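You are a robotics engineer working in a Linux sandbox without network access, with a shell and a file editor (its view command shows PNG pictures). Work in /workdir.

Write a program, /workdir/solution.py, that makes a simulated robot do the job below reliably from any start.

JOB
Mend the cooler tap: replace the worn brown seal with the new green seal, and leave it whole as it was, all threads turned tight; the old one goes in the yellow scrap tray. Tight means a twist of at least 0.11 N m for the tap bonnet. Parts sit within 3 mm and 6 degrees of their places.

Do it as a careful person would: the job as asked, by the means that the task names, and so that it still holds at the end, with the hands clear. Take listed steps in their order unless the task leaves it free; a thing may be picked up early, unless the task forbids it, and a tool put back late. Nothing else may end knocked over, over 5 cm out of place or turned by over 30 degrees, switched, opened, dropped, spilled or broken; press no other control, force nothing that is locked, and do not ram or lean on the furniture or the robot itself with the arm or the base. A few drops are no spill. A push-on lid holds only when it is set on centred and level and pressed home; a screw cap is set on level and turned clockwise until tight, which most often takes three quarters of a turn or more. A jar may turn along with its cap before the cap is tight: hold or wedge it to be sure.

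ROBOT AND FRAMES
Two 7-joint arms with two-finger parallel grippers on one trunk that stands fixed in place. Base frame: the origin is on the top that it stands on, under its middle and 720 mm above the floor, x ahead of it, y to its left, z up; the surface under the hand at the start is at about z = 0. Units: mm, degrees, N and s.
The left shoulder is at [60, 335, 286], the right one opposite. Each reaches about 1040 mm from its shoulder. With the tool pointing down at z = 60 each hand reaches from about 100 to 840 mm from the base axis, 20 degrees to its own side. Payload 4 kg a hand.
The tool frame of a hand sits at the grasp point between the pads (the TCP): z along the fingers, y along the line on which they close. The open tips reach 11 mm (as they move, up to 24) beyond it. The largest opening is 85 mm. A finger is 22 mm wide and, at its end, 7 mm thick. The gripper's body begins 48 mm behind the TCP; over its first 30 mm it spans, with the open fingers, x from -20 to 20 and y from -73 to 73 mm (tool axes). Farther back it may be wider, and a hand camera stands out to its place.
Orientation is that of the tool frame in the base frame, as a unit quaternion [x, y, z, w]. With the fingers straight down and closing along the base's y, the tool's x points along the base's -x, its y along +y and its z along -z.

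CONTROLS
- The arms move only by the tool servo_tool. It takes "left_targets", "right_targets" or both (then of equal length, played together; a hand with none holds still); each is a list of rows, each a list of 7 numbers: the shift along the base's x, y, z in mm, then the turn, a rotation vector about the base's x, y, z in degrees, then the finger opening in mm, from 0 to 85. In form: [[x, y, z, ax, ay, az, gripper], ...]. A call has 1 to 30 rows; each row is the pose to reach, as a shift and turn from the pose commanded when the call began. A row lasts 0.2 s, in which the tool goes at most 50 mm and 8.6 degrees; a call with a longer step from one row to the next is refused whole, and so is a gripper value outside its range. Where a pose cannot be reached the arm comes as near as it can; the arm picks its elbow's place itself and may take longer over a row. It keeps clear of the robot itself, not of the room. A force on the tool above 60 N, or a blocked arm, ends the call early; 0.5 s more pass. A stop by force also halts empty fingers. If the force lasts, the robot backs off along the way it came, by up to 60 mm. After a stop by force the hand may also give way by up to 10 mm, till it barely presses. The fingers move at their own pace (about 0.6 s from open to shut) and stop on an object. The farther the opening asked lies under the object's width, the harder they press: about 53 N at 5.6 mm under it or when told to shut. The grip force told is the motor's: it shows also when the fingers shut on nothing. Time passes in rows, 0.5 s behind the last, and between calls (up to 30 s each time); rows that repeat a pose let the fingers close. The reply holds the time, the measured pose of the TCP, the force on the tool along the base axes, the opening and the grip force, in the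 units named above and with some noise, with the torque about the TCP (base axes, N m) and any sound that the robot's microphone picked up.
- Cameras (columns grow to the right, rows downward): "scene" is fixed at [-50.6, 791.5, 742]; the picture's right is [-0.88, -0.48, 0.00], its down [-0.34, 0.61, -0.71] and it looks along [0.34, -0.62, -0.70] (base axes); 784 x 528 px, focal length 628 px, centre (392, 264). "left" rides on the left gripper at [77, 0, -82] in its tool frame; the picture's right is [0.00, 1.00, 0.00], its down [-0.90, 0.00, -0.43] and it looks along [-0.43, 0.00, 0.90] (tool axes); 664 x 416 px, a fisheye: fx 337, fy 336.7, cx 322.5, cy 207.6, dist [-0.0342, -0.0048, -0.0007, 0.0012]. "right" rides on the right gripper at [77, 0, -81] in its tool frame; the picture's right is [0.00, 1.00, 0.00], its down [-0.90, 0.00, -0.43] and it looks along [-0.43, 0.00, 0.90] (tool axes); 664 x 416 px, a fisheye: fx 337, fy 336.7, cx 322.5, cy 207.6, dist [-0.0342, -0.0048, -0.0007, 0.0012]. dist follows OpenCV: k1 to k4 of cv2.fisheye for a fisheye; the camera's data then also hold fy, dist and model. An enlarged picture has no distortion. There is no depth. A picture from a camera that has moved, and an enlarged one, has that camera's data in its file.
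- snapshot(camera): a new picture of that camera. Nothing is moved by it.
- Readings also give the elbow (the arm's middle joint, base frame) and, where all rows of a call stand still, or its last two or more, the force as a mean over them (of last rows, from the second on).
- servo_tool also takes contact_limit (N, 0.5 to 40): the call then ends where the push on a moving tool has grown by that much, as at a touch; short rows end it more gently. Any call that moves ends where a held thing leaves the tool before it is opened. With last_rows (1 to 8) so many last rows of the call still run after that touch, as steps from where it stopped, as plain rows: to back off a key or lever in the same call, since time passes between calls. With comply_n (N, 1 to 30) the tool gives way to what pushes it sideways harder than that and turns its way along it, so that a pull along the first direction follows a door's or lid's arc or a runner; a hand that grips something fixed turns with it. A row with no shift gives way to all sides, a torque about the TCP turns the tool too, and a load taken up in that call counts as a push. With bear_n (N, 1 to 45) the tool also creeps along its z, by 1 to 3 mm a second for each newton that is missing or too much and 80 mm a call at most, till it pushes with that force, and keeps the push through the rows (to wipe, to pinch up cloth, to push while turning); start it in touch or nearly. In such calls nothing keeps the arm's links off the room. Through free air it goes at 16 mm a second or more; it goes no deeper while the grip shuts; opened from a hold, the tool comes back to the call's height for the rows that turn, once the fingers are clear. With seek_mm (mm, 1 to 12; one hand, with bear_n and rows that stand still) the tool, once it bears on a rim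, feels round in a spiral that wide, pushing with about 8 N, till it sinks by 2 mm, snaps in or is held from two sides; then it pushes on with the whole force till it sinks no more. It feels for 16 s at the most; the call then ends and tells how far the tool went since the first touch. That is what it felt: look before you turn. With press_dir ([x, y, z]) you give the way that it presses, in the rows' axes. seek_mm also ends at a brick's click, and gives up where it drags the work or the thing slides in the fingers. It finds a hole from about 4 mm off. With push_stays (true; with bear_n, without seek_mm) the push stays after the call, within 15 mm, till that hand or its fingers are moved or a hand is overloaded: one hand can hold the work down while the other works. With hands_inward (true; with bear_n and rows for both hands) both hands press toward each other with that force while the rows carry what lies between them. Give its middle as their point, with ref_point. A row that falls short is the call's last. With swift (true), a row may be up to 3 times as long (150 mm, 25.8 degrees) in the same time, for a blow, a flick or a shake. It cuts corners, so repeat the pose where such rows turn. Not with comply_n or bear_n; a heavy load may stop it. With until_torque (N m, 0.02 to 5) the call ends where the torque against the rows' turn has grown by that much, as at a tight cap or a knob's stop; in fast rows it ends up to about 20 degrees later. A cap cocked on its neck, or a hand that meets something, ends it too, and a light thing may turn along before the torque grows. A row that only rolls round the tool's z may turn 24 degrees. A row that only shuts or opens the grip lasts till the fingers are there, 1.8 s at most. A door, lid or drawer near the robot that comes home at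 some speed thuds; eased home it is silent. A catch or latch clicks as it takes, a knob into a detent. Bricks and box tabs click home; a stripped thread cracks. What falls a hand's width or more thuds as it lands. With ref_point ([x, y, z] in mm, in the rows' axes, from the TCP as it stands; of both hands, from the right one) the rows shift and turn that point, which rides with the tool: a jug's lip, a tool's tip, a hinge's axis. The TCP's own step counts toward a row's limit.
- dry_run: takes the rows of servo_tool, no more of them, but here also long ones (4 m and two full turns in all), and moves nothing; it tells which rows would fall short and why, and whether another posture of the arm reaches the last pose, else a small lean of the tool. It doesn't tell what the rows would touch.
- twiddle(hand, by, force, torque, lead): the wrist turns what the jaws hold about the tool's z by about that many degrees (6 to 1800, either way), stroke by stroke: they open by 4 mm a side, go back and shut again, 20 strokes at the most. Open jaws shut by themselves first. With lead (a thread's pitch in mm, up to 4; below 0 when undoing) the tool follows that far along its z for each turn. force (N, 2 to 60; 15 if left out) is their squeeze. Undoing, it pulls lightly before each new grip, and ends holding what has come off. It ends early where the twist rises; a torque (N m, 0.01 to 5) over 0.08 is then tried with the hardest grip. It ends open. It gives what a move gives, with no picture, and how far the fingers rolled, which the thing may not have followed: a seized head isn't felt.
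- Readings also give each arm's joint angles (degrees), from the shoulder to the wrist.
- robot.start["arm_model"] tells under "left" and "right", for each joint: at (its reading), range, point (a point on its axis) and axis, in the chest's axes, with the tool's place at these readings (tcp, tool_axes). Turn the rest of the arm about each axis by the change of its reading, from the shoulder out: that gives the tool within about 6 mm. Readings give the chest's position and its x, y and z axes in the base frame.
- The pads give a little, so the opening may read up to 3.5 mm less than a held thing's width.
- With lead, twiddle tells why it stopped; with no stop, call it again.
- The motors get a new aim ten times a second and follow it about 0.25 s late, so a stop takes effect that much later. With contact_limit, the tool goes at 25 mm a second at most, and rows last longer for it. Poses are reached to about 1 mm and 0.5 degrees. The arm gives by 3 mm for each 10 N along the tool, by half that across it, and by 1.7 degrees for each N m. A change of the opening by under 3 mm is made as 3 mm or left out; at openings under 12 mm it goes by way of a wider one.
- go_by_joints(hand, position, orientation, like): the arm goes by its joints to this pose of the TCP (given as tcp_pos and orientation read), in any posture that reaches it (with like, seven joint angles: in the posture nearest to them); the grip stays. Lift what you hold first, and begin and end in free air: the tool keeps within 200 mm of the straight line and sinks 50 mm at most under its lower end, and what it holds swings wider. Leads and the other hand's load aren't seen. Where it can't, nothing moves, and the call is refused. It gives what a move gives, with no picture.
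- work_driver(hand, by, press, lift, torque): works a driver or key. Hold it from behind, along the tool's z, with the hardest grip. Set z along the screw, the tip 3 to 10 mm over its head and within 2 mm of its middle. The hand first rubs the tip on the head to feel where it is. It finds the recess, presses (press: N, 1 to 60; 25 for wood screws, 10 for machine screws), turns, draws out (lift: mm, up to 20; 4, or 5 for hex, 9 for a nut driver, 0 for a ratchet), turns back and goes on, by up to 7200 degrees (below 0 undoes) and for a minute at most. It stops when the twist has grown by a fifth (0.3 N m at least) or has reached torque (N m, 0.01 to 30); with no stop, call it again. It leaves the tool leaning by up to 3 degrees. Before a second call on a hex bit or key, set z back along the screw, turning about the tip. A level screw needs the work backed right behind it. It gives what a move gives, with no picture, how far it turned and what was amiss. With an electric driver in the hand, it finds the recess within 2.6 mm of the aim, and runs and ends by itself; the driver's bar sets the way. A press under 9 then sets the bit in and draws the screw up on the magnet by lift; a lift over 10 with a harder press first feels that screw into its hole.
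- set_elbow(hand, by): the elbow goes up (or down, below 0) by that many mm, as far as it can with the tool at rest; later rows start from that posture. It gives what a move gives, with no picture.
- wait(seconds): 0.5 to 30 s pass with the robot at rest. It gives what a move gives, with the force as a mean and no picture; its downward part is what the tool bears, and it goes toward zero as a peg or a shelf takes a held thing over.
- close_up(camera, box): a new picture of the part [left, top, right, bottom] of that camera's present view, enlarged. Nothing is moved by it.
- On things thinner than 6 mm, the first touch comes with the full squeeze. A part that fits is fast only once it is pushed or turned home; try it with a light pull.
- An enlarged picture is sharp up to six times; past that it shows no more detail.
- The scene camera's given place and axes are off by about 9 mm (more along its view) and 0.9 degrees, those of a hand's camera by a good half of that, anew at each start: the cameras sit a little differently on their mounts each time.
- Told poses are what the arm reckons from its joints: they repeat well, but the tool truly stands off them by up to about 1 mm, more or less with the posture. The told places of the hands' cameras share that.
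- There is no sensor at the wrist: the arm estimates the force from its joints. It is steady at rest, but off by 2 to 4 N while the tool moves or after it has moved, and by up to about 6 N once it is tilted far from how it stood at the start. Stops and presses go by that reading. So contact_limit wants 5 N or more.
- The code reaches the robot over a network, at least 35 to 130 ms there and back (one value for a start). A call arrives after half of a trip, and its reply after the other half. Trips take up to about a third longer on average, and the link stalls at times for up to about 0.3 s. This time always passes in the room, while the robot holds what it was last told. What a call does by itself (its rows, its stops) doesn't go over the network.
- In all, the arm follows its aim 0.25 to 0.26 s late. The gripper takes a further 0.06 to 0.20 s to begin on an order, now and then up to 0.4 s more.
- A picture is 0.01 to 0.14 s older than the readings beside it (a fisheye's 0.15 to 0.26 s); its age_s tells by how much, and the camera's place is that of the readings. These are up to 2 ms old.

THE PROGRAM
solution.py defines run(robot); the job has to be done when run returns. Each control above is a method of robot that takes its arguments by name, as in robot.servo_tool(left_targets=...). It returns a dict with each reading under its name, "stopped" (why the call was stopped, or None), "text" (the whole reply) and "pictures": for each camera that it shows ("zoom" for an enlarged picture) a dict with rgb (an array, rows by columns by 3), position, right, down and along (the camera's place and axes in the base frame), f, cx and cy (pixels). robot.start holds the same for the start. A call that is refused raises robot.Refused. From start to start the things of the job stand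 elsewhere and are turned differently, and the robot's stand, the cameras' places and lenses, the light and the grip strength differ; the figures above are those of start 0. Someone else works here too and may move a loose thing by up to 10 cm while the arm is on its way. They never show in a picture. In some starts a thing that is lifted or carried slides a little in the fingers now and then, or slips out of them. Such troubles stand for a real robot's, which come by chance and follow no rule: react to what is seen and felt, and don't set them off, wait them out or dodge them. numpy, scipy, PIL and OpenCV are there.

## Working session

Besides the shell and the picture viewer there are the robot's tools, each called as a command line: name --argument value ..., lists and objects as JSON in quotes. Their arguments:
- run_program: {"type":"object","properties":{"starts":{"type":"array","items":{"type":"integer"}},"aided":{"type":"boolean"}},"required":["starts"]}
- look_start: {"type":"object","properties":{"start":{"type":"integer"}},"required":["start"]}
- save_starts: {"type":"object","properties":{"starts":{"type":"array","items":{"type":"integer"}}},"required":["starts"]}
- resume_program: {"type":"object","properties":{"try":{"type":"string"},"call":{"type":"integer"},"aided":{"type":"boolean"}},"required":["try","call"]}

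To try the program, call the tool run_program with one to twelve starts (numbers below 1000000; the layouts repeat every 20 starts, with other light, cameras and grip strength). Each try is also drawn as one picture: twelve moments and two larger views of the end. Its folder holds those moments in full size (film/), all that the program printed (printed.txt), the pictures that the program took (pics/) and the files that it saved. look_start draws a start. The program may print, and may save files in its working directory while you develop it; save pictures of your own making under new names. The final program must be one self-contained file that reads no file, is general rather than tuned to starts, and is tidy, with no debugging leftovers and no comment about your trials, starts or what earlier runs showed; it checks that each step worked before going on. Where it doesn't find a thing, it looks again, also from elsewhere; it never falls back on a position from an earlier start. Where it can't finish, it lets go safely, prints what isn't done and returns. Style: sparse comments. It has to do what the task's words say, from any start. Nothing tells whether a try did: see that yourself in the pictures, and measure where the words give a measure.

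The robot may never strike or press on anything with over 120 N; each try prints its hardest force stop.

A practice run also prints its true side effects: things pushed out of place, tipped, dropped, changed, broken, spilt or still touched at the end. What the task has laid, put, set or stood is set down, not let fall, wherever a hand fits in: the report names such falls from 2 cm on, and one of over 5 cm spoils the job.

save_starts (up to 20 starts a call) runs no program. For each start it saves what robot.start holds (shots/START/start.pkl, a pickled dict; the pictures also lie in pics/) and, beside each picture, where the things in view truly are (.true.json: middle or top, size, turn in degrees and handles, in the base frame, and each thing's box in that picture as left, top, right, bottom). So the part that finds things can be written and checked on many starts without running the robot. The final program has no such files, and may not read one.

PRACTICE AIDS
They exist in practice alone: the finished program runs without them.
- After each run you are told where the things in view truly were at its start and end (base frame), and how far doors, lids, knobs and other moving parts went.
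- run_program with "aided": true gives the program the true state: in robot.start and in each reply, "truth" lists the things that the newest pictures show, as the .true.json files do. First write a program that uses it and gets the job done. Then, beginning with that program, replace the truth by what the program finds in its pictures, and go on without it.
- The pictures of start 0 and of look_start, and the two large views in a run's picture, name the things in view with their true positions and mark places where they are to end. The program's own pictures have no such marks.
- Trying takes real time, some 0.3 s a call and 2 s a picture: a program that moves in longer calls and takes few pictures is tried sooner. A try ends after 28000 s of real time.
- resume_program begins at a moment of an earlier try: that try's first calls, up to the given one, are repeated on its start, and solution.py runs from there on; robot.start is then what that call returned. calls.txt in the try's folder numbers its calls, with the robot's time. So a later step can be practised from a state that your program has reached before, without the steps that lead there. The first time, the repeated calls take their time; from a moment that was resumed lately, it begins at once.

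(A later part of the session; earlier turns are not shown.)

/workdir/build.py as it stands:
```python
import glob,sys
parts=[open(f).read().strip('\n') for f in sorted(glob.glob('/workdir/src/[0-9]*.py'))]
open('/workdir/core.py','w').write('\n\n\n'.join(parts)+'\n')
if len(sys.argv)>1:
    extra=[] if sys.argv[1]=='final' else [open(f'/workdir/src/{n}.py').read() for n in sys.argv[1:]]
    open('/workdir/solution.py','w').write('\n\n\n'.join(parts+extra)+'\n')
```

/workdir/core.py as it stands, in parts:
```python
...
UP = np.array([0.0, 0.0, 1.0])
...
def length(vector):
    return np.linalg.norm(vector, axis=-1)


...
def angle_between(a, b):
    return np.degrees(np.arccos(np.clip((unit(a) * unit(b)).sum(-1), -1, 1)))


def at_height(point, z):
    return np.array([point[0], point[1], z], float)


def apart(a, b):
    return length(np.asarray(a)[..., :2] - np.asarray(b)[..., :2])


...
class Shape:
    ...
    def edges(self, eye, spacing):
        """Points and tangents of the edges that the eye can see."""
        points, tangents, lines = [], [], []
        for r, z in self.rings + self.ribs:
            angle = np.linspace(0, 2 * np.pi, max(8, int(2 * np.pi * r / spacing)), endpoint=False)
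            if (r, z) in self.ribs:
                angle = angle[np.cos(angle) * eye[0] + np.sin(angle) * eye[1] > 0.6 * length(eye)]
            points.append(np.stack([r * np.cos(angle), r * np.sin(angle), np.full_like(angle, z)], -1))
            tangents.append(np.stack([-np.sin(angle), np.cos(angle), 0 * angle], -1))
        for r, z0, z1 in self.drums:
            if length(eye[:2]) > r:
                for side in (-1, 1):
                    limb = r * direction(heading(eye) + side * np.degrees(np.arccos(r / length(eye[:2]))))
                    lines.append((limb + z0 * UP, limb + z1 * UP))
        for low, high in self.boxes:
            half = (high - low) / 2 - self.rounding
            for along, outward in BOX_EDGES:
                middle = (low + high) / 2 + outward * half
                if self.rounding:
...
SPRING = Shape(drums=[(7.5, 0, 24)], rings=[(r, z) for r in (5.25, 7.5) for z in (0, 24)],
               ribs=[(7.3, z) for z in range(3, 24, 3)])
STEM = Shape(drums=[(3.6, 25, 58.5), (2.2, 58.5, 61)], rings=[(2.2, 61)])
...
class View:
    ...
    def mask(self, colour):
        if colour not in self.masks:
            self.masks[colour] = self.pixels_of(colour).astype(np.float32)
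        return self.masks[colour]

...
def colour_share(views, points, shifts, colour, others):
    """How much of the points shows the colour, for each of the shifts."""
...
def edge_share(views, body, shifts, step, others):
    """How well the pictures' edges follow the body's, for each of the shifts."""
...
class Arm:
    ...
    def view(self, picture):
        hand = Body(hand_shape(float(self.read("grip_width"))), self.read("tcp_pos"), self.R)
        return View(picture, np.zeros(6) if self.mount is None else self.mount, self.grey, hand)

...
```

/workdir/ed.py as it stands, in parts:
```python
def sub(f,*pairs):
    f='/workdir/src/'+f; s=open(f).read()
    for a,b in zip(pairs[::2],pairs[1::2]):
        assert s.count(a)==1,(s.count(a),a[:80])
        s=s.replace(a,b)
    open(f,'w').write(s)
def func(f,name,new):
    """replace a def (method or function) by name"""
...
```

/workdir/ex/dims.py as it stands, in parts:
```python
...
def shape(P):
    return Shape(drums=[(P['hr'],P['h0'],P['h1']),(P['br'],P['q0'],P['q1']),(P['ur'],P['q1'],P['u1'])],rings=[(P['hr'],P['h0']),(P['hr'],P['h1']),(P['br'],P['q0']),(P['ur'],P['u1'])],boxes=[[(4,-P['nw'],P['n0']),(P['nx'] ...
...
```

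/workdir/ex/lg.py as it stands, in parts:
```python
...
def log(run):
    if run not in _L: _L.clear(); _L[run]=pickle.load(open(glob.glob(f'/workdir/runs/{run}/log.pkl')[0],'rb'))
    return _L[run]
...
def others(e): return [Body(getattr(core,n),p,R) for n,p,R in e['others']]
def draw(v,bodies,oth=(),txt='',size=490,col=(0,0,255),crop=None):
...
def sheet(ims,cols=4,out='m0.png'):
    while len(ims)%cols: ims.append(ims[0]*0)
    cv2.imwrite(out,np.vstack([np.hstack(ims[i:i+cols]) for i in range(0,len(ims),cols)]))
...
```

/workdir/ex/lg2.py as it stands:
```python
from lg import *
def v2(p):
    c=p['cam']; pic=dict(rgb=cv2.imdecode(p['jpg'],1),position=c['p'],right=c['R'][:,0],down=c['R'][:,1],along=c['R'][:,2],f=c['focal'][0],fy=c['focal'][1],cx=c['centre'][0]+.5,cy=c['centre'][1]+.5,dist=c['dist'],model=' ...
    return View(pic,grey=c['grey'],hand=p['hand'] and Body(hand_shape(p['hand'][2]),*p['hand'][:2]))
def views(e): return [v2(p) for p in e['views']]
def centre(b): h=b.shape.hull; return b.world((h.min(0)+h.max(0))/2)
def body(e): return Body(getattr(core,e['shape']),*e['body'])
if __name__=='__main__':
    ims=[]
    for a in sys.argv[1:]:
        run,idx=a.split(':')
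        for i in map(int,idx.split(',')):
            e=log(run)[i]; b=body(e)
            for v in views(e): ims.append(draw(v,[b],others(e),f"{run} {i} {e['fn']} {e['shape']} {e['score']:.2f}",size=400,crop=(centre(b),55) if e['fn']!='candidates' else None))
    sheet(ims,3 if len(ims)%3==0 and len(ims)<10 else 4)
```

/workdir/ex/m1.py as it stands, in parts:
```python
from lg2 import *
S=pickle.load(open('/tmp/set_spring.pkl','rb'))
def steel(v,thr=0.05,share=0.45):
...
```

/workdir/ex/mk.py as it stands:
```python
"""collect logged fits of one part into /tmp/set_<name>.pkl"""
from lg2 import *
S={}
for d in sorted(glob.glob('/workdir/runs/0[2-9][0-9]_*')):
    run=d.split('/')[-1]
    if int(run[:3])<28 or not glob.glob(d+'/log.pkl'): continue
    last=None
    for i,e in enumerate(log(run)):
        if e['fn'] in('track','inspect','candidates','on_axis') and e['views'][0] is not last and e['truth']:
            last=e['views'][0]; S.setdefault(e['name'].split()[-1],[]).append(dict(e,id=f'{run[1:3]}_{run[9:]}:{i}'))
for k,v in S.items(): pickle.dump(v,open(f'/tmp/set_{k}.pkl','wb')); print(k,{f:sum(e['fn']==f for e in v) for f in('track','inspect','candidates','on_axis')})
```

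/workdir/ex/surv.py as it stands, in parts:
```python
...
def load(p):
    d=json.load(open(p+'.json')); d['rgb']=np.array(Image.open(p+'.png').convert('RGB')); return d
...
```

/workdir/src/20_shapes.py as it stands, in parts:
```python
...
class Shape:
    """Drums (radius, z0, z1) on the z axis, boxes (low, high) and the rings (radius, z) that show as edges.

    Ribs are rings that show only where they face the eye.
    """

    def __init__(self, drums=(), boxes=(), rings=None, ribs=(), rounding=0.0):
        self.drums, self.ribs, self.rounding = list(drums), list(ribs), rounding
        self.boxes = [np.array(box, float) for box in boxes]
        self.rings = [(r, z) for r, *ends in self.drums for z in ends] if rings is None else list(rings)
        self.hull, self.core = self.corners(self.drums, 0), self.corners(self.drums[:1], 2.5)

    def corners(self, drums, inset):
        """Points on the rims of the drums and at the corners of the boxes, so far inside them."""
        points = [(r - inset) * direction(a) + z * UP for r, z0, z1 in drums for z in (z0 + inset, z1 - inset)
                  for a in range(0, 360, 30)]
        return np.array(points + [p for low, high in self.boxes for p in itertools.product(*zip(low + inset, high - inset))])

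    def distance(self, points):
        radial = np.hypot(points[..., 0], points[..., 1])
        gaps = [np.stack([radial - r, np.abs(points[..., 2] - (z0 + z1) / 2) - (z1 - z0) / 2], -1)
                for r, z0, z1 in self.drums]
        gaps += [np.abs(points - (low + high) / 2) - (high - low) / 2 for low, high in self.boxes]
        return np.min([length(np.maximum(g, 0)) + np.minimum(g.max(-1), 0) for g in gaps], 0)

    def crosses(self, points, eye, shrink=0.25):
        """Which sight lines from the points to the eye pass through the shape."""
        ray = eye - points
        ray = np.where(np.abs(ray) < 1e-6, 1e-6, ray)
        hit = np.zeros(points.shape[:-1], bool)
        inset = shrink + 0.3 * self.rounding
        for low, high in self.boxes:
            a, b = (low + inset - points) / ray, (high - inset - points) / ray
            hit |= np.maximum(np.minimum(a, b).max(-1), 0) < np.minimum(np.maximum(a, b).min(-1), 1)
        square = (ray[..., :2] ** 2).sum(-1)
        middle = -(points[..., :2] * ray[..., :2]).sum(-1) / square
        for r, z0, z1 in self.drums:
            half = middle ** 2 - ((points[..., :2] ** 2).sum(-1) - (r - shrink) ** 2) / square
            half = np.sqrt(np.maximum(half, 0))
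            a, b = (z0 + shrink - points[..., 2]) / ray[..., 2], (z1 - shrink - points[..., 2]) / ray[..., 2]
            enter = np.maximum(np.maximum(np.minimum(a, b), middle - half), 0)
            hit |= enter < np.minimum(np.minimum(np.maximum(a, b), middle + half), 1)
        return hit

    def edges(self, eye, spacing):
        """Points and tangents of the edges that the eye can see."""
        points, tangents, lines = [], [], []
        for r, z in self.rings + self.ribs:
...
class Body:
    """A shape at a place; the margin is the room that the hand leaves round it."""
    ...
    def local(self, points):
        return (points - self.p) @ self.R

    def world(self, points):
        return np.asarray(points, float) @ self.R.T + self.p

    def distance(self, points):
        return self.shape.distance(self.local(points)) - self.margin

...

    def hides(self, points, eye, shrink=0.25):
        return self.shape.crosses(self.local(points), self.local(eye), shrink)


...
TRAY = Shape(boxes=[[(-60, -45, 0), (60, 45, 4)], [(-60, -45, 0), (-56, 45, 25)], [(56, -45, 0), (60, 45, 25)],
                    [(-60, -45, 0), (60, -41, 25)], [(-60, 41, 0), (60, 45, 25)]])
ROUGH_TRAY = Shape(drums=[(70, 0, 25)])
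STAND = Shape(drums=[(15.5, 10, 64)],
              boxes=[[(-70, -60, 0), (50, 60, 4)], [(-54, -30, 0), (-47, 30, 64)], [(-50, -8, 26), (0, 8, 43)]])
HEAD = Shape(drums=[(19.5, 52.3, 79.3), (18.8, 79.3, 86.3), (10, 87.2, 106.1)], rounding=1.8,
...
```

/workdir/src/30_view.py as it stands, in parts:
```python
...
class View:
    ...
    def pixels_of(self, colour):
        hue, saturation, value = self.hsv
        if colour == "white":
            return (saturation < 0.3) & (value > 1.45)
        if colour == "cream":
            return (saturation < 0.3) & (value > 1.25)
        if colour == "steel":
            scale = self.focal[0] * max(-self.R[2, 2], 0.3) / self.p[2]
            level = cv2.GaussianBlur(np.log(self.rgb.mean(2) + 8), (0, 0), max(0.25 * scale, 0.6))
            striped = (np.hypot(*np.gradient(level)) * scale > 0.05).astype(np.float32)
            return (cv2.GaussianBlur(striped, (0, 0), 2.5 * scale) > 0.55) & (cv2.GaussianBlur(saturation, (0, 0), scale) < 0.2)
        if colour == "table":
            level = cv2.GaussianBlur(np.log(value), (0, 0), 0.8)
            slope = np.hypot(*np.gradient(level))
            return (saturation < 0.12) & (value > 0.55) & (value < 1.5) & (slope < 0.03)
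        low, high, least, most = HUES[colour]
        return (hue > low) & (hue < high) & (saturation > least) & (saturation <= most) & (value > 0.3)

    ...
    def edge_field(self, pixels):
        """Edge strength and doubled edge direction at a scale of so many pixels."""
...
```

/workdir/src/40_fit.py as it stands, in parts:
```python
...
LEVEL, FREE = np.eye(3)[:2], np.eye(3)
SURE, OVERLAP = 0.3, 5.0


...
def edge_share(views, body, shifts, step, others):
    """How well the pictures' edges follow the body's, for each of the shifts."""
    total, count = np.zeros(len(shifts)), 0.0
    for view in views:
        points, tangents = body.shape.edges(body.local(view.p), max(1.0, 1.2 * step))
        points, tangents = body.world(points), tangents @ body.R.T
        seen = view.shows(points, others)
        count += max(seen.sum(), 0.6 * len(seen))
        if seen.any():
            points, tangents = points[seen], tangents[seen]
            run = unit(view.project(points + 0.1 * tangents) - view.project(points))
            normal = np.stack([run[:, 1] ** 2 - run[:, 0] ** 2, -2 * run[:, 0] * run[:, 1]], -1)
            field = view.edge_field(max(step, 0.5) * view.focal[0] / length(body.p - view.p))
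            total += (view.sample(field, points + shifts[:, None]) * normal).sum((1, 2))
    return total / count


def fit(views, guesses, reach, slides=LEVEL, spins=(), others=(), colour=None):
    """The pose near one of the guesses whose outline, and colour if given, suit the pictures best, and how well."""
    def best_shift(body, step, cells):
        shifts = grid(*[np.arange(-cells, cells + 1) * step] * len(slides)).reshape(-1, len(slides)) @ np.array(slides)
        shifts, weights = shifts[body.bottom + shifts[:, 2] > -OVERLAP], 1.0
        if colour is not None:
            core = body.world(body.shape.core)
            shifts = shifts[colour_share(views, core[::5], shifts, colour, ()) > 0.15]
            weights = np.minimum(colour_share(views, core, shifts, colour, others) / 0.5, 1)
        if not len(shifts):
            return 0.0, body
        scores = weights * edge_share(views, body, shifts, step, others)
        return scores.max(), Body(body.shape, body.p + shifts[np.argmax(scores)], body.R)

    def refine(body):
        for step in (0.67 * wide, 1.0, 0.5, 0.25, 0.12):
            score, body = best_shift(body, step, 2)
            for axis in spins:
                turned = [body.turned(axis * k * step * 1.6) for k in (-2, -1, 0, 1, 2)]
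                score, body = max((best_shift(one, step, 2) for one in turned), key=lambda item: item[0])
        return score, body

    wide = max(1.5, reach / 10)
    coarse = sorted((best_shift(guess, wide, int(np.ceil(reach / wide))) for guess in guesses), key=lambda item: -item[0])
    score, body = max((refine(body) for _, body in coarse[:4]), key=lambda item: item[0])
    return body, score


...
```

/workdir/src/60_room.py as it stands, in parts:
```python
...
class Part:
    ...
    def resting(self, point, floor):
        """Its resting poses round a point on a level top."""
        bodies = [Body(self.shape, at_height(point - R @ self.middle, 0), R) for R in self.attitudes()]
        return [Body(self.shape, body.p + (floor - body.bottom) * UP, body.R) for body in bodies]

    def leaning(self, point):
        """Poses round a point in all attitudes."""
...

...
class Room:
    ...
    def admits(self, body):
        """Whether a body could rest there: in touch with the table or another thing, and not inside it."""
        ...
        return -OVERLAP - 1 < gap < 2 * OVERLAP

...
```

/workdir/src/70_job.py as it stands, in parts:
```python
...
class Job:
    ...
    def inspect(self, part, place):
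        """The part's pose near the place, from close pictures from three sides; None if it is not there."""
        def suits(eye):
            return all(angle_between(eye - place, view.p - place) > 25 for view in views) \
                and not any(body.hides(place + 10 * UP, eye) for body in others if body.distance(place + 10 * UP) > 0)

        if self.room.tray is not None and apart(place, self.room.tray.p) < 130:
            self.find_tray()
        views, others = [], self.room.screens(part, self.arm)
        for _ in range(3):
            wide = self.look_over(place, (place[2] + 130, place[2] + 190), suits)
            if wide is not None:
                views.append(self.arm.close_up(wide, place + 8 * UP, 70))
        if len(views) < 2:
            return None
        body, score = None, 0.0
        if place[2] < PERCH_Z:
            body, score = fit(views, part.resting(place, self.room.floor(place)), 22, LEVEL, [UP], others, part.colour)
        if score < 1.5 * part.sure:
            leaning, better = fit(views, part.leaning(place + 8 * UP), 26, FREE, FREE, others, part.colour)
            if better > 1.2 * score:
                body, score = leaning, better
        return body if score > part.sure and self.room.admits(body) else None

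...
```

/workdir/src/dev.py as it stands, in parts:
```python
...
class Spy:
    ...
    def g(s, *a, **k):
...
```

View /workdir/m0.png

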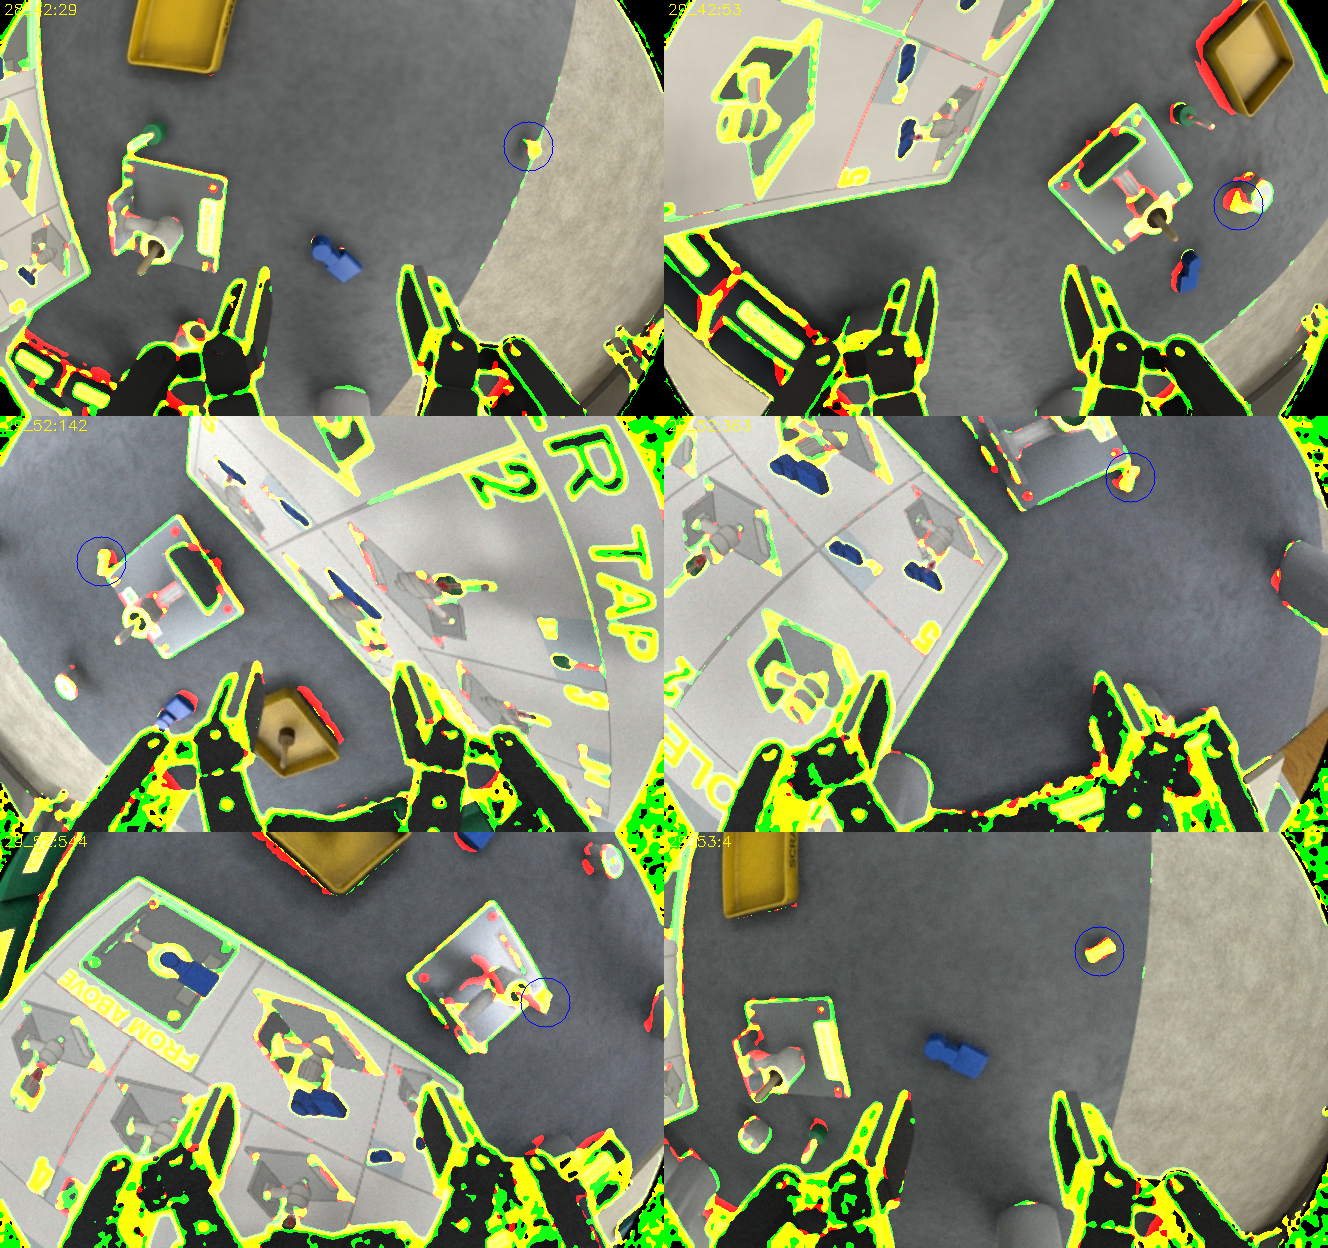

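```bash
cd /workdir && cp -r src src_029 && cat > /tmp/e1.py <<'E'
from ed import *
sub('20_shapes.py','''    Ribs are rings that show only where they face the eye.
''','''    Ribs are rings that show only where they face the eye; the bore is a drum cut out from above.
''','''rings=None, ribs=(), rounding=0.0):
        self.drums, self.ribs, self.rounding = list(drums), list(ribs), rounding
''','''rings=None, ribs=(), rounding=0.0, bore=None):
        self.drums, self.ribs, self.rounding, self.bore = list(drums), list(ribs), rounding, bore
''','''for z in (z0 + inset, z1 - inset)
''','''for z in np.linspace(z0 + inset, z1 - inset, 3)
''','''        return np.min([length(np.maximum(g, 0)) + np.minimum(g.max(-1), 0) for g in gaps], 0)
''','''        gap = np.min([length(np.maximum(g, 0)) + np.minimum(g.max(-1), 0) for g in gaps], 0)
        return gap if self.bore is None else np.maximum(gap, np.minimum(self.bore[0] - radial, points[..., 2] - self.bore[1]))
''','''            hit |= enter < np.minimum(np.minimum(np.maximum(a, b), middle + half), 1)
''','''            hit |= enter < np.minimum(np.minimum(np.maximum(a, b), middle + half), 1)
        if self.bore is not None:
            r, z0, z1 = self.bore
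            mouth = points + ray * (z1 - points[..., 2:]) / ray[..., 2:]
            hit &= (np.maximum(length(points[..., :2]), length(mouth[..., :2])) > r) | (points[..., 2] < z0)
''','''STAND = Shape(drums=[(15.5, 10, 64)],
''','''STAND = Shape(drums=[(15.5, 10, 64)], bore=(11.25, 40, 64),
''','''    def hides(self, points''','''    def gap(self, others):
        """How far it stands clear of the table and the other bodies."""
        points = self.world(np.vstack([self.shape.hull, self.shape.core]))
        return min([self.bottom] + [other.distance(points).min() + other.margin for other in others])

    def hides(self, points''')
sub('30_view.py','''            level = cv2.GaussianBlur(np.log(self.rgb.mean(2) + 8), (0, 0), max(0.25 * scale, 0.6))
            striped = (np.hypot(*np.gradient(level)) * scale > 0.05).astype(np.float32)
            return (cv2.GaussianBlur(striped, (0, 0), 2.5 * scale) > 0.55) &''','''            fine, coarse = (cv2.GaussianBlur(np.log(self.rgb.mean(2) + 8), (0, 0), k * max(scale, 1.7)) for k in (0.25, 0.8))
            striped = (np.abs(fine - coarse) > 0.03).astype(np.float32)
            return (cv2.GaussianBlur(striped, (0, 0), 2.5 * scale) > 0.5) &''')
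sub('40_fit.py','''            field = view.edge_field(max(step, 0.5) *''','''            field = view.edge_field(np.clip(step, 0.5, GRAIN if body.shape.ribs else np.inf) *''','SURE, OVERLAP = 0.3, 5.0\n','SURE, OVERLAP, GRAIN = 0.3, 5.0, 0.8\n',
'''    score, body = max((refine(body) for _, body in coarse[:4]), key=lambda item: item[0])
    return body, score
''','''    free = len(slides) == 3
    starts = itertools.islice((body for _, body in coarse if not free or body.gap(others) > -OVERLAP), 6 if free else 4)
    score, body = max(map(refine, starts), key=lambda item: item[0], default=(0.0, guesses[0]))
    return body, score
''')
func('60_room.py','admits','')
sub('70_job.py','''        return body if score > part.sure and self.room.admits(body) else None''','''        return body if score > part.sure and -OVERLAP < body.gap(others) < 2 * OVERLAP else None''')
E
PYTHONPATH=. python3 /tmp/e1.py && python3 build.py && cat > ex/ev.py <<'E'
"""ev.py part fn[,fn] [free] [filter]: rerun logged fits with the present code"""
from lg2 import *
class R: start=pickle.load(open('/workdir/shots/0/start.pkl','rb'))
J=Job(R); N={'blue tap paddle':0,'tap bonnet':1,'tap spring':2,'worn brown seal':3,'new green seal':4}
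def floor(O,p): return 4.0 if any(o.shape in(STAND,TRAY) and o.shape.distance(o.local(at_height(p,2)))<0 for o in O) else 0.0
def one(e):
    part=J.parts[N[e['name']]]; V=views(e); O=others(e); t=np.array(e['truth']['centre'],float); t0=time.time()
    if e['fn']=='track':
        place=Body(part.shape,*e['guess'][0]).world(part.middle); b,s=fit(V,part.resting(place,floor(O,place)),e['args'][0],LEVEL,[UP],O,None if part is J.bonnet else part.colour); x=''
    else:
        place=e['place']; b,s=fit(V,part.resting(place,floor(O,place)),22,LEVEL,[UP],O,part.colour); x=''
        if 'single' in sys.argv: x='single '+' '.join(f"{fit([v],part.resting(place,floor(O,place)),22,LEVEL,[],O,part.colour)[1]:.2f}" for v in V)
        if 'free' in sys.argv and s<1.5*part.sure:
            c,u=fit(V,part.leaning(place+8*UP),26,FREE,FREE,O,part.colour); x=f"free {u:.2f} err {centre(c)-t} tilt {angle_between(c.R[:,2],UP):.0f} gap {c.gap(O):.1f}"
    return apart(place,t)<38,f"{e['id']:10} {e['fn'][:3]} tilt {e['truth']['tilt']:3} z {t[2]:3.0f} old {e['score']:.2f} new {s:.2f} err {centre(b)-t} tilt {angle_between(b.R[:,2],UP):.0f} gap {b.gap(O):.1f} {x} {time.time()-t0:.0f}s",s
if __name__=='__main__':
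    from multiprocessing import Pool
    S=[e for e in pickle.load(open(f'/tmp/set_{sys.argv[1]}.pkl','rb')) if e['fn'] in sys.argv[2]]
    ids=[a for a in sys.argv[3:] if a[0].isdigit()]
    if ids: S=[e for e in S if any(e['id'].startswith(i) if i[-1]==':' else e['id']==i for i in ids)]
    res=Pool(2).map(one,S,1)
    for true in(True,False):
        L=[r for r in res if r[0]==true]
        if not L: continue
        print('TRUE' if true else 'FALSE',len(L),np.percentile([r[2] for r in L],[0,10,50,90,100]).round(2).tolist())
        for r in sorted(L,key=lambda r:r[2] if true else -r[2])[:int(__import__('os').environ.get('N',10))]: print('  ',r[1])
E
time python3 ex/ev.py spring inspect,track
```

```text
TRUE 46 [0.25, 0.46, 0.57, 0.61, 0.64]
   29_52:433  ins tilt  90 z   7 old 0.01 new 0.25 err [-0.   2.   4.5] tilt 90 gap 4.0  2s
   29_53:42   ins tilt  90 z   7 old 0.02 new 0.30 err [ 0.7 -0.   0.5] tilt 90 gap 0.0  2s
   29_53:13   ins tilt  90 z   7 old 0.02 new 0.31 err [0.9 0.3 0.5] tilt 90 gap 0.0  2s
   29_42:71   ins tilt  90 z   7 old 0.05 new 0.38 err [-0.1 -0.2  0.5] tilt 90 gap 0.0  2s
   28_44:36   ins tilt   0 z  12 old 0.45 new 0.45 err [ 0.1 -0.4  0. ] tilt 0 gap 0.0  2s
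   28_42:90   ins tilt 180 z  12 old 0.46 new 0.46 err [-0.5  0.1  0. ] tilt 0 gap 0.0  2s
   28_45:11   ins tilt   0 z  12 old 0.47 new 0.48 err [ 0.2 -0.1  0. ] tilt 0 gap 0.0  2s
   28_43:36   tra tilt   0 z  12 old 0.51 new 0.50 err [-1.  -0.8  0. ] tilt 0 gap 0.0  1s
   28_50:38   ins tilt   0 z  12 old 0.50 new 0.50 err [-0.1  0.1  0. ] tilt 0 gap 0.0  2s
   29_56:55   tra tilt   0 z  12 old 0.50 new 0.51 err [-0.4 -0.1  0. ] tilt 0 gap 0.0  1s
FALSE 53 [0.0, 0.0, 0.07, 0.14, 0.29]
   29_52:164  ins tilt  90 z   7 old 0.08 new 0.29 err [344.9 221.8   0.5] tilt 90 gap -14.9  1s
   29_52:71   tra tilt  90 z   7 old 0.10 new 0.21 err [287.2 211.5   0.5] tilt 90 gap -14.8  1s
   29_52:140  ins tilt  90 z   7 old 0.04 new 0.18 err [367.5 225.8   0.5] tilt 90 gap -14.8  2s
   29_52:204  ins tilt  90 z   7 old 0.09 new 0.18 err [101.1   3.7   9. ] tilt 0 gap 0.0  2s
   29_52:503  tra tilt  90 z   7 old 0.15 new 0.17 err [32.3 99.8  4.5] tilt 90 gap 0.0  1s
   29_53:51   ins tilt  90 z   7 old 0.03 new 0.14 err [-82.5 272.8   4.5] tilt 90 gap 0.0  2s
   29_42:88   ins tilt  90 z   7 old 0.08 new 0.13 err [-83.6  90.2   4.5] tilt 90 gap 0.0  2s
   29_52:774  ins tilt  90 z   7 old 0.08 new 0.11 err [78.5 -0.1  4.5] tilt 90 gap 0.0  2s
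   29_53:173  ins tilt  90 z   7 old 0.14 new 0.10 err [-52.1 368.5   0.5] tilt 90 gap -1.5  2s
   29_52:732  ins tilt  90 z   7 old 0.05 new 0.10 err [54.   9.4  9. ] tilt 0 gap -0.0  2s
real	1m7.409s
user	2m10.386s
sys	0m1.360s
```

```bash
cd /workdir && cp core.py /tmp/core0.py && for v in "s/for z in range(3, 24, 3)/for z in np.arange(1.5, 24, 1.5)/" "s/if length(eye\[:2\]) > r:/if length(eye[:2]) > r and not self.ribs:/" "s/for z in range(3, 24, 3)/for z in np.arange(1.5, 24, 1.5)/;s/0.3, 5.0, 0.8/0.3, 5.0, 0.55/" "s/for z in range(3, 24, 3)/for z in np.arange(1.5, 24, 1.5)/;s/> 0.6 \* length(eye)/> 0.72 * length(eye)/"; do sed "$v" /tmp/core0.py > core.py; echo "## $v"; N=4 python3 ex/ev.py spring inspect,track; done; cp /tmp/core0.py core.py
```

```text
## s/for z in range(3, 24, 3)/for z in np.arange(1.5, 24, 1.5)/
TRUE 46 [0.28, 0.46, 0.57, 0.61, 0.64]
   29_52:433  ins tilt  90 z   7 old 0.01 new 0.28 err [1.  2.3 4.5] tilt 90 gap 4.0  2s
   29_53:42   ins tilt  90 z   7 old 0.02 new 0.31 err [ 0.8 -0.   0.5] tilt 90 gap 0.0  3s
   29_53:13   ins tilt  90 z   7 old 0.02 new 0.32 err [0.9 0.2 0.5] tilt 90 gap 0.0  2s
   29_42:71   ins tilt  90 z   7 old 0.05 new 0.39 err [-0.3 -0.2  0.5] tilt 90 gap 0.0  2s
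FALSE 53 [0.0, 0.0, 0.06, 0.12, 0.24]
   29_52:164  ins tilt  90 z   7 old 0.08 new 0.24 err [345.  221.8   0.5] tilt 90 gap -14.9  2s
   29_52:71   tra tilt  90 z   7 old 0.10 new 0.20 err [283.3 209.1   0.5] tilt 90 gap -14.9  1s
   29_52:204  ins tilt  90 z   7 old 0.09 new 0.18 err [101.1   3.7   9. ] tilt 0 gap 0.0  2s
   29_52:140  ins tilt  90 z   7 old 0.04 new 0.18 err [359.7 224.4   0.5] tilt 90 gap -14.7  2s
## s/if length(eye\[:2\]) > r:/if length(eye[:2]) > r and not self.ribs:/
TRUE 46 [0.3, 0.52, 0.65, 0.7, 0.73]
   29_52:433  ins tilt  90 z   7 old 0.01 new 0.30 err [-0.   2.   4.5] tilt 90 gap 4.0  2s
   29_53:42   ins tilt  90 z   7 old 0.02 new 0.35 err [ 0.7 -0.   0.5] tilt 90 gap 0.0  2s
   29_53:13   ins tilt  90 z   7 old 0.02 new 0.35 err [0.8 0.2 0.5] tilt 90 gap 0.0  2s
   29_42:71   ins tilt  90 z   7 old 0.05 new 0.40 err [-0.3 -0.3  0.5] tilt 90 gap 0.0  2s
FALSE 53 [0.0, 0.0, 0.09, 0.14, 0.37]
   29_52:164  ins tilt  90 z   7 old 0.08 new 0.37 err [345.  221.8   0.5] tilt 90 gap -14.9  1s
   29_52:71   tra tilt  90 z   7 old 0.10 new 0.27 err [287.2 211.5   0.5] tilt 90 gap -14.8  1s
   29_52:140  ins tilt  90 z   7 old 0.04 new 0.25 err [367.5 225.8   0.5] tilt 90 gap -14.8  2s
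   29_52:503  tra tilt  90 z   7 old 0.15 new 0.23 err [40.5 99.9  4.5] tilt 90 gap -1.0  1s
## s/for z in range(3, 24, 3)/for z in np.arange(1.5, 24, 1.5)/;s/0.3, 5.0, 0.8/0.3, 5.0, 0.55/
TRUE 46 [0.28, 0.46, 0.57, 0.61, 0.64]
   29_52:433  ins tilt  90 z   7 old 0.01 new 0.28 err [0.9 2.3 4.5] tilt 90 gap 4.0  2s
   29_53:42   ins tilt  90 z   7 old 0.02 new 0.31 err [ 0.8 -0.   0.5] tilt 90 gap 0.0  2s
   29_53:13   ins tilt  90 z   7 old 0.02 new 0.32 err [0.9 0.3 0.5] tilt 90 gap 0.0  2s
   29_42:71   ins tilt  90 z   7 old 0.05 new 0.39 err [-0.3 -0.2  0.5] tilt 90 gap 0.0  2s
FALSE 53 [0.0, 0.0, 0.06, 0.12, 0.24]
   29_52:164  ins tilt  90 z   7 old 0.08 new 0.24 err [352.2 223.1   0.5] tilt 90 gap -14.8  1s
   29_52:71   tra tilt  90 z   7 old 0.10 new 0.20 err [282.8 209.    0.5] tilt 90 gap -14.9  1s
   29_52:204  ins tilt  90 z   7 old 0.09 new 0.18 err [101.1   3.7   9. ] tilt 0 gap 0.0  2s
   29_52:140  ins tilt  90 z   7 old 0.04 new 0.18 err [359.7 224.4   0.5] tilt 90 gap -14.7  2s
## s/for z in range(3, 24, 3)/for z in np.arange(1.5, 24, 1.5)/;s/> 0.6 \* length(eye)/> 0.72 * length(eye)/
TRUE 46 [0.28, 0.46, 0.57, 0.61, 0.64]
   29_52:433  ins tilt  90 z   7 old 0.01 new 0.28 err [1.  2.3 4.5] tilt 90 gap 4.0  2s
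   29_53:42   ins tilt  90 z   7 old 0.02 new 0.31 err [ 0.9 -0.   0.5] tilt 90 gap 0.0  2s
   29_53:13   ins tilt  90 z   7 old 0.02 new 0.32 err [0.9 0.3 0.5] tilt 90 gap 0.0  2s
   29_42:71   ins tilt  90 z   7 old 0.05 new 0.39 err [-0.2 -0.2  0.5] tilt 90 gap 0.0  2s
FALSE 53 [0.0, 0.0, 0.06, 0.12, 0.26]
   29_52:164  ins tilt  90 z   7 old 0.08 new 0.26 err [344.9 221.8   0.5] tilt 90 gap -14.9  1s
   29_52:71   tra tilt  90 z   7 old 0.10 new 0.21 err [283.3 209.1   0.5] tilt 90 gap -14.9  1s
   29_52:204  ins tilt  90 z   7 old 0.09 new 0.18 err [101.1   3.7   9. ] tilt 0 gap 0.0  2s
   29_52:140  ins tilt  90 z   7 old 0.04 new 0.17 err [367.6 225.8   0.5] tilt 90 gap -14.8  2s
```

```bash
cd /workdir && python3 build.py && cat > ex/m2.py <<'E'
from ev import *
S={e['id']:e for e in pickle.load(open('/tmp/set_spring.pkl','rb'))}
ims=[]
for i in ('29_53:13','29_42:71','29_52:433'):
    e=S[i]; V=views(e); O=others(e); b,s=fit(V,J.spring.resting(e['place'],0),22,LEVEL,[UP],O,'steel')
    z=np.zeros((1,3)); print(i,s,[round(colour_share([v],b.world(b.shape.core),z,'steel',O)[0],2) for v in V],[round(edge_share([v],b,z,.12,O)[0],2) for v in V],V[0].size,V[0].focal)
    for v in V: ims.append(draw(v,[b],O,i,330,crop=(centre(b),20)))
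    v=V[0]; m=v.mask('steel'); v.rgb=v.rgb*(1-.5*m[...,None])+m[...,None]*[0,100,0]; ims.append(draw(v,[],size=330,crop=(centre(b),20)))
sheet(ims,4)
E
python3 ex/m2.py
```

```text
29_53:13 0.310228215176795 [np.float64(1.0), np.float64(1.0), np.float64(1.0)] [np.float64(0.33), np.float64(0.31), np.float64(0.3)] [664 664] [897. 897.]
29_42:71 0.38150851793379836 [np.float64(0.95), np.float64(1.0), np.float64(1.0)] [np.float64(0.32), np.float64(0.36), np.float64(0.44)] [664 664] [958.2 958.2]
29_52:433 0.30199212731777914 [np.float64(1.0), np.float64(1.0), np.float64(1.0)] [np.float64(0.33), np.float64(0.25), np.float64(0.33)] [664 664] [975.2 975.2]
```

View /workdir/m0.png

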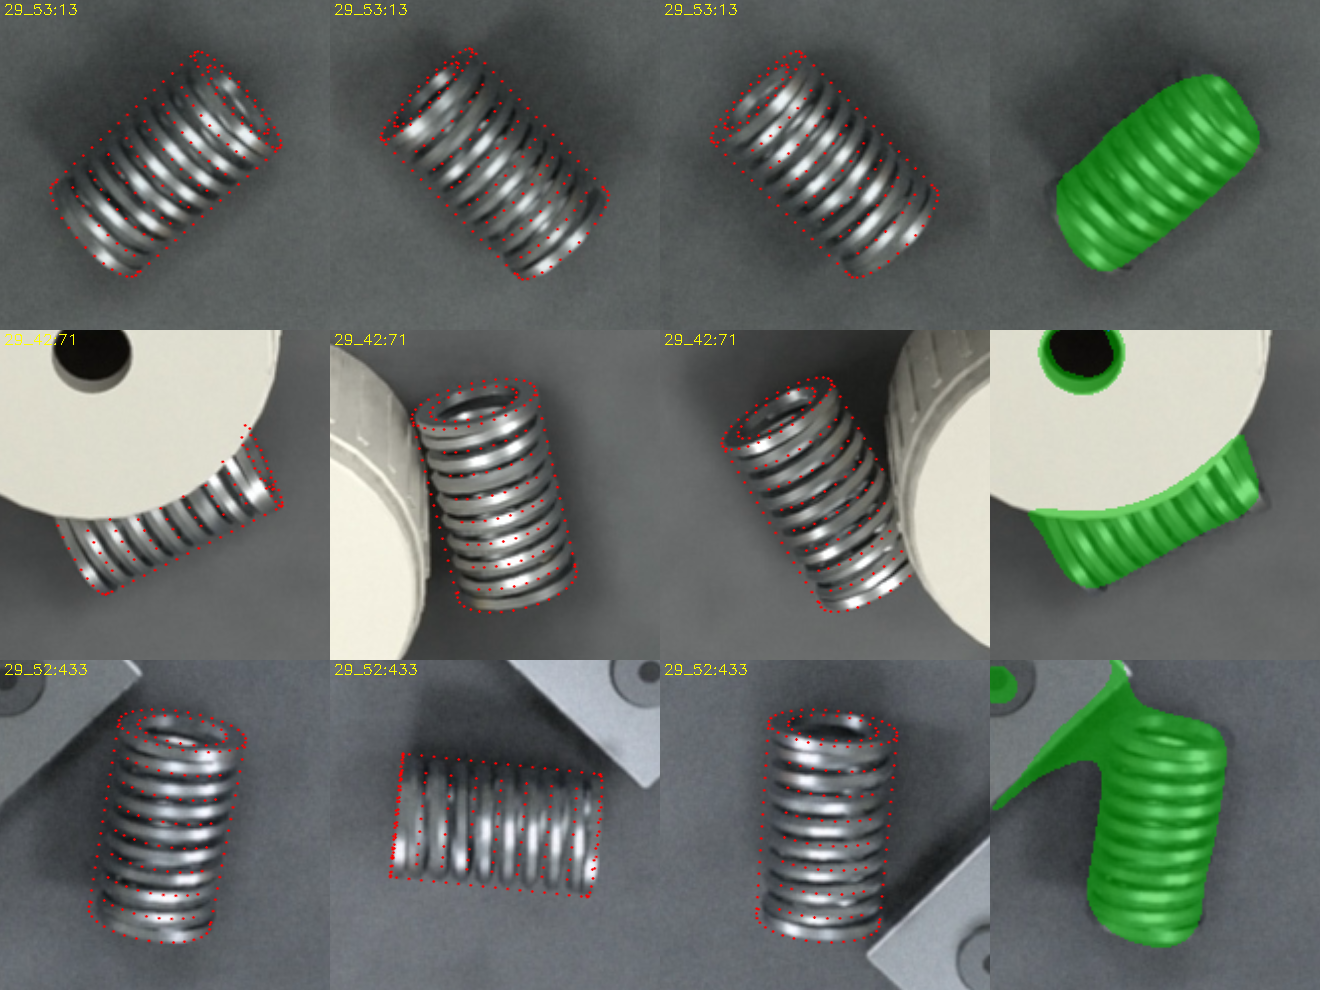

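```bash
cd /workdir; grep -v "fit cand\|dry" runs/029_start46/printed.txt | awk '/#313\]/{f=1} f' | cut -c1-190 | head -48
```

```text
[  489 #313] MOVED new green seal [348.0, 9.0, 26.0] [327.0, 4.0, 10.0] tilt 90 yaw 84.0
[  502 #323] fit find_tray TRAY 1 45 p [308.5  80.6   0. ] yaw 89.8 tilt 0 score 0.65 err [ 0.5  0.6 -0.5] -90.0 0 cpu 1.5 log 42
[  518 #338] fit inspect SEAL 3 73 p [359.    1.2  10.5] yaw 174.3 tilt 90 score 0.46 err [1.6 0.2 0.5] 84.0 90 cpu 3.2 log 43
[  518 #338] search -> None right [348.3   1.9 140.9] -94 0  | new green seal [327.0, 4.0, 10.0] tilt 90 yaw 84.0
[  518 #338] pick -> False right [348.3   1.9 140.9] -94 0  | 
[  528 #343] fit track SEAL 1 12 p [359.7   1.4  10.5] yaw 174.1 tilt 90 score 0.51 err [2.4 0.5 0.5] 84.0 90 cpu 0.8 log 44
[  528 #343] fit track SEAL 1 73 p [359.7   1.4  10.5] yaw 174.2 tilt 90 score 0.51 err [2.4 0.5 0.5] 84.0 90 cpu 1.0 log 45
[  536 #347] fit track SEAL 1 12 p [359.7   1.4  10.5] yaw 174.2 tilt 90 score 0.5 err [2.4 0.4 0.5] 84.0 90 cpu 0.7 log 46
[  536 #347] fit track SEAL 1 73 p [359.7   1.4  10.5] yaw 174.2 tilt 90 score 0.5 err [2.4 0.4 0.5] 84.0 90 cpu 0.8 log 47
the fingers missed the new seal; trying again
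[  562 #363] fit find_tray TRAY 1 45 p [310.3  80.7   0. ] yaw 89.9 tilt 0 score 0.66 err [ 2.3  0.7 -0.5] -90.0 0 cpu 1.6 log 59
[  578 #378] fit inspect SEAL 3 73 p [360.3   1.9  10.5] yaw 174.3 tilt 90 score 0.46 err [1.9 0.9 0.5] 84.0 90 cpu 3.1 log 60
[  578 #378] search -> None right [351.4   3.6 142.9] 101 0  | new green seal [328.0, 4.0, 10.0] tilt 90 yaw 84.0
[  578 #378] pick -> False right [351.4   3.6 142.9] 101 0  | 
[  587 #383] fit track SEAL 1 12 p [360.5   2.2  10.5] yaw 174.3 tilt 90 score 0.51 err [2.2 1.2 0.5] 84.0 90 cpu 0.8 log 61
[  587 #383] fit track SEAL 1 73 p [360.5   2.1  10.5] yaw 174.2 tilt 90 score 0.51 err [2.2 1.2 0.5] 84.0 90 cpu 1.0 log 62
[  594 #387] fit track SEAL 1 12 p [360.7   2.5  10.5] yaw 174.4 tilt 90 score 0.5 err [2.4 1.5 0.5] 84.0 90 cpu 0.8 log 63
[  594 #387] fit track SEAL 1 73 p [360.7   2.5  10.5] yaw 174.4 tilt 90 score 0.5 err [2.4 1.5 0.5] 84.0 90 cpu 0.8 log 64
the fingers missed the new seal; trying again
[  620 #403] fit find_tray TRAY 1 45 p [308.6  81.6   0. ] yaw 90.1 tilt 0 score 0.67 err [ 0.6  0.6 -0.5] -90.0 0 cpu 1.4 log 76
[  636 #418] fit inspect SEAL 3 73 p [361.8   2.8  10.5] yaw 174.5 tilt 90 score 0.44 err [1.5 0.7 0.5] 84.0 90 cpu 3.3 log 77
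[  636 #418] fit inspect SEAL 3 240 p [361.8   2.8  10. ] yaw -106.4 tilt 90 score 0.44 err [1.4 0.8 0.2] 84.0 90 cpu 16.0 log 78
[  636 #418] search -> None right [353.3   4.8 142.8] 101 0  | new green seal [330.0, 5.0, 10.0] tilt 90 yaw 84.0
[  636 #418] pick -> False right [353.3   4.8 142.8] 101 0  | 
[  667 #424] fit track SEAL 1 12 p [361.8   3.7  10.5] yaw 174.4 tilt 90 score 0.55 err [1.4 1.7 0.5] 84.0 90 cpu 0.8 log 79
[  667 #424] fit track SEAL 1 73 p [361.8   3.7  10.5] yaw 174.4 tilt 90 score 0.55 err [1.4 1.7 0.5] 84.0 90 cpu 1.1 log 80
[  674 #428] fit track SEAL 1 12 p [361.2   3.2  10.5] yaw 174.4 tilt 90 score 0.54 err [0.8 1.2 0.5] 84.0 90 cpu 0.8 log 81
[  674 #428] fit track SEAL 1 73 p [361.3   3.3  10.5] yaw 174.4 tilt 90 score 0.54 err [0.9 1.2 0.5] 84.0 90 cpu 0.8 log 82
the fingers missed the new seal; trying again
[  695 #442] fit find_tray TRAY 1 45 p [309.2  83.3   0. ] yaw 89.9 tilt 0 score 0.64 err [ 1.2  1.3 -0.5] -90.0 0 cpu 1.6 log 85
[  710 #458] fit inspect SEAL 3 73 p [362.8   3.3  10.5] yaw 174.1 tilt 90 score 0.43 err [1.5 0.4 0.5] 84.0 90 cpu 3.0 log 86
[  710 #458] fit inspect SEAL 3 240 p [362.8   3.3   9.6] yaw -140.1 tilt 89 score 0.44 err [1.4 0.4 0.1] 84.0 90 cpu 15.3 log 87
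[  710 #458] search -> None right [352.8   3.3 141.2] 102 0  | new green seal [331.0, 6.0, 10.0] tilt 90 yaw 84.0
[  710 #458] pick -> False right [352.8   3.3 141.2] 102 0  | 
[  741 #465] fit track SEAL 1 12 p [362.4   4.   10.5] yaw 174.1 tilt 90 score 0.55 err [1.1 1.2 0.5] 84.0 90 cpu 0.7 log 88
[  741 #465] fit track SEAL 1 73 p [362.3   3.9  10.5] yaw 174.0 tilt 90 score 0.55 err [0.9 1.1 0.5] 84.0 90 cpu 1.0 log 89
[  749 #469] fit track SEAL 1 12 p [362.    3.7  10.5] yaw 174.0 tilt 90 score 0.54 err [0.7 0.9 0.5] 84.0 90 cpu 0.8 log 90
[  749 #469] fit track SEAL 1 73 p [362.    3.7  10.5] yaw 174.0 tilt 90 score 0.54 err [0.7 0.9 0.5] 84.0 90 cpu 0.8 log 91
the fingers missed the new seal; trying again
[  772 #486] fit find_tray TRAY 1 45 p [309.1  83.9   0. ] yaw 89.9 tilt 0 score 0.64 err [ 0.1  1.9 -0.5] -90.0 0 cpu 1.5 log 93
[  788 #502] fit inspect SEAL 3 73 p [363.2   3.6  10.5] yaw 174.1 tilt 90 score 0.46 err [1.8 0.8 0.5] 84.0 90 cpu 2.7 log 94
[  788 #502] search -> None right [353.1   3.  140.7] 101 0  | new green seal [331.0, 6.0, 10.0] tilt 90 yaw 84.0
[  788 #502] pick -> False right [353.1   3.  140.7] 101 0  | 
[  796 #507] fit track SEAL 1 12 p [363.8   3.8  10.5] yaw 174.2 tilt 90 score 0.51 err [2.5 0.9 0.5] 84.0 90 cpu 0.7 log 95
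[  796 #507] fit track SEAL 1 73 p [363.8   3.8  10.5] yaw 174.2 tilt 90 score 0.51 err [2.5 0.9 0.5] 84.0 90 cpu 1.0 log 96
[  804 #511] fit track SEAL 1 12 p [363.6   4.4  10.5] yaw 174.4 tilt 90 score 0.49 err [2.2 1.3 0.5] 84.0 90 cpu 0.7 log 97
[  804 #511] fit track SEAL 1 73 p [363.6   4.3  10.5] yaw 174.4 tilt 90 score 0.49 err [2.2 1.3 0.5] 84.0 90 cpu 0.8 log 98
the fingers missed the new seal; trying again
```

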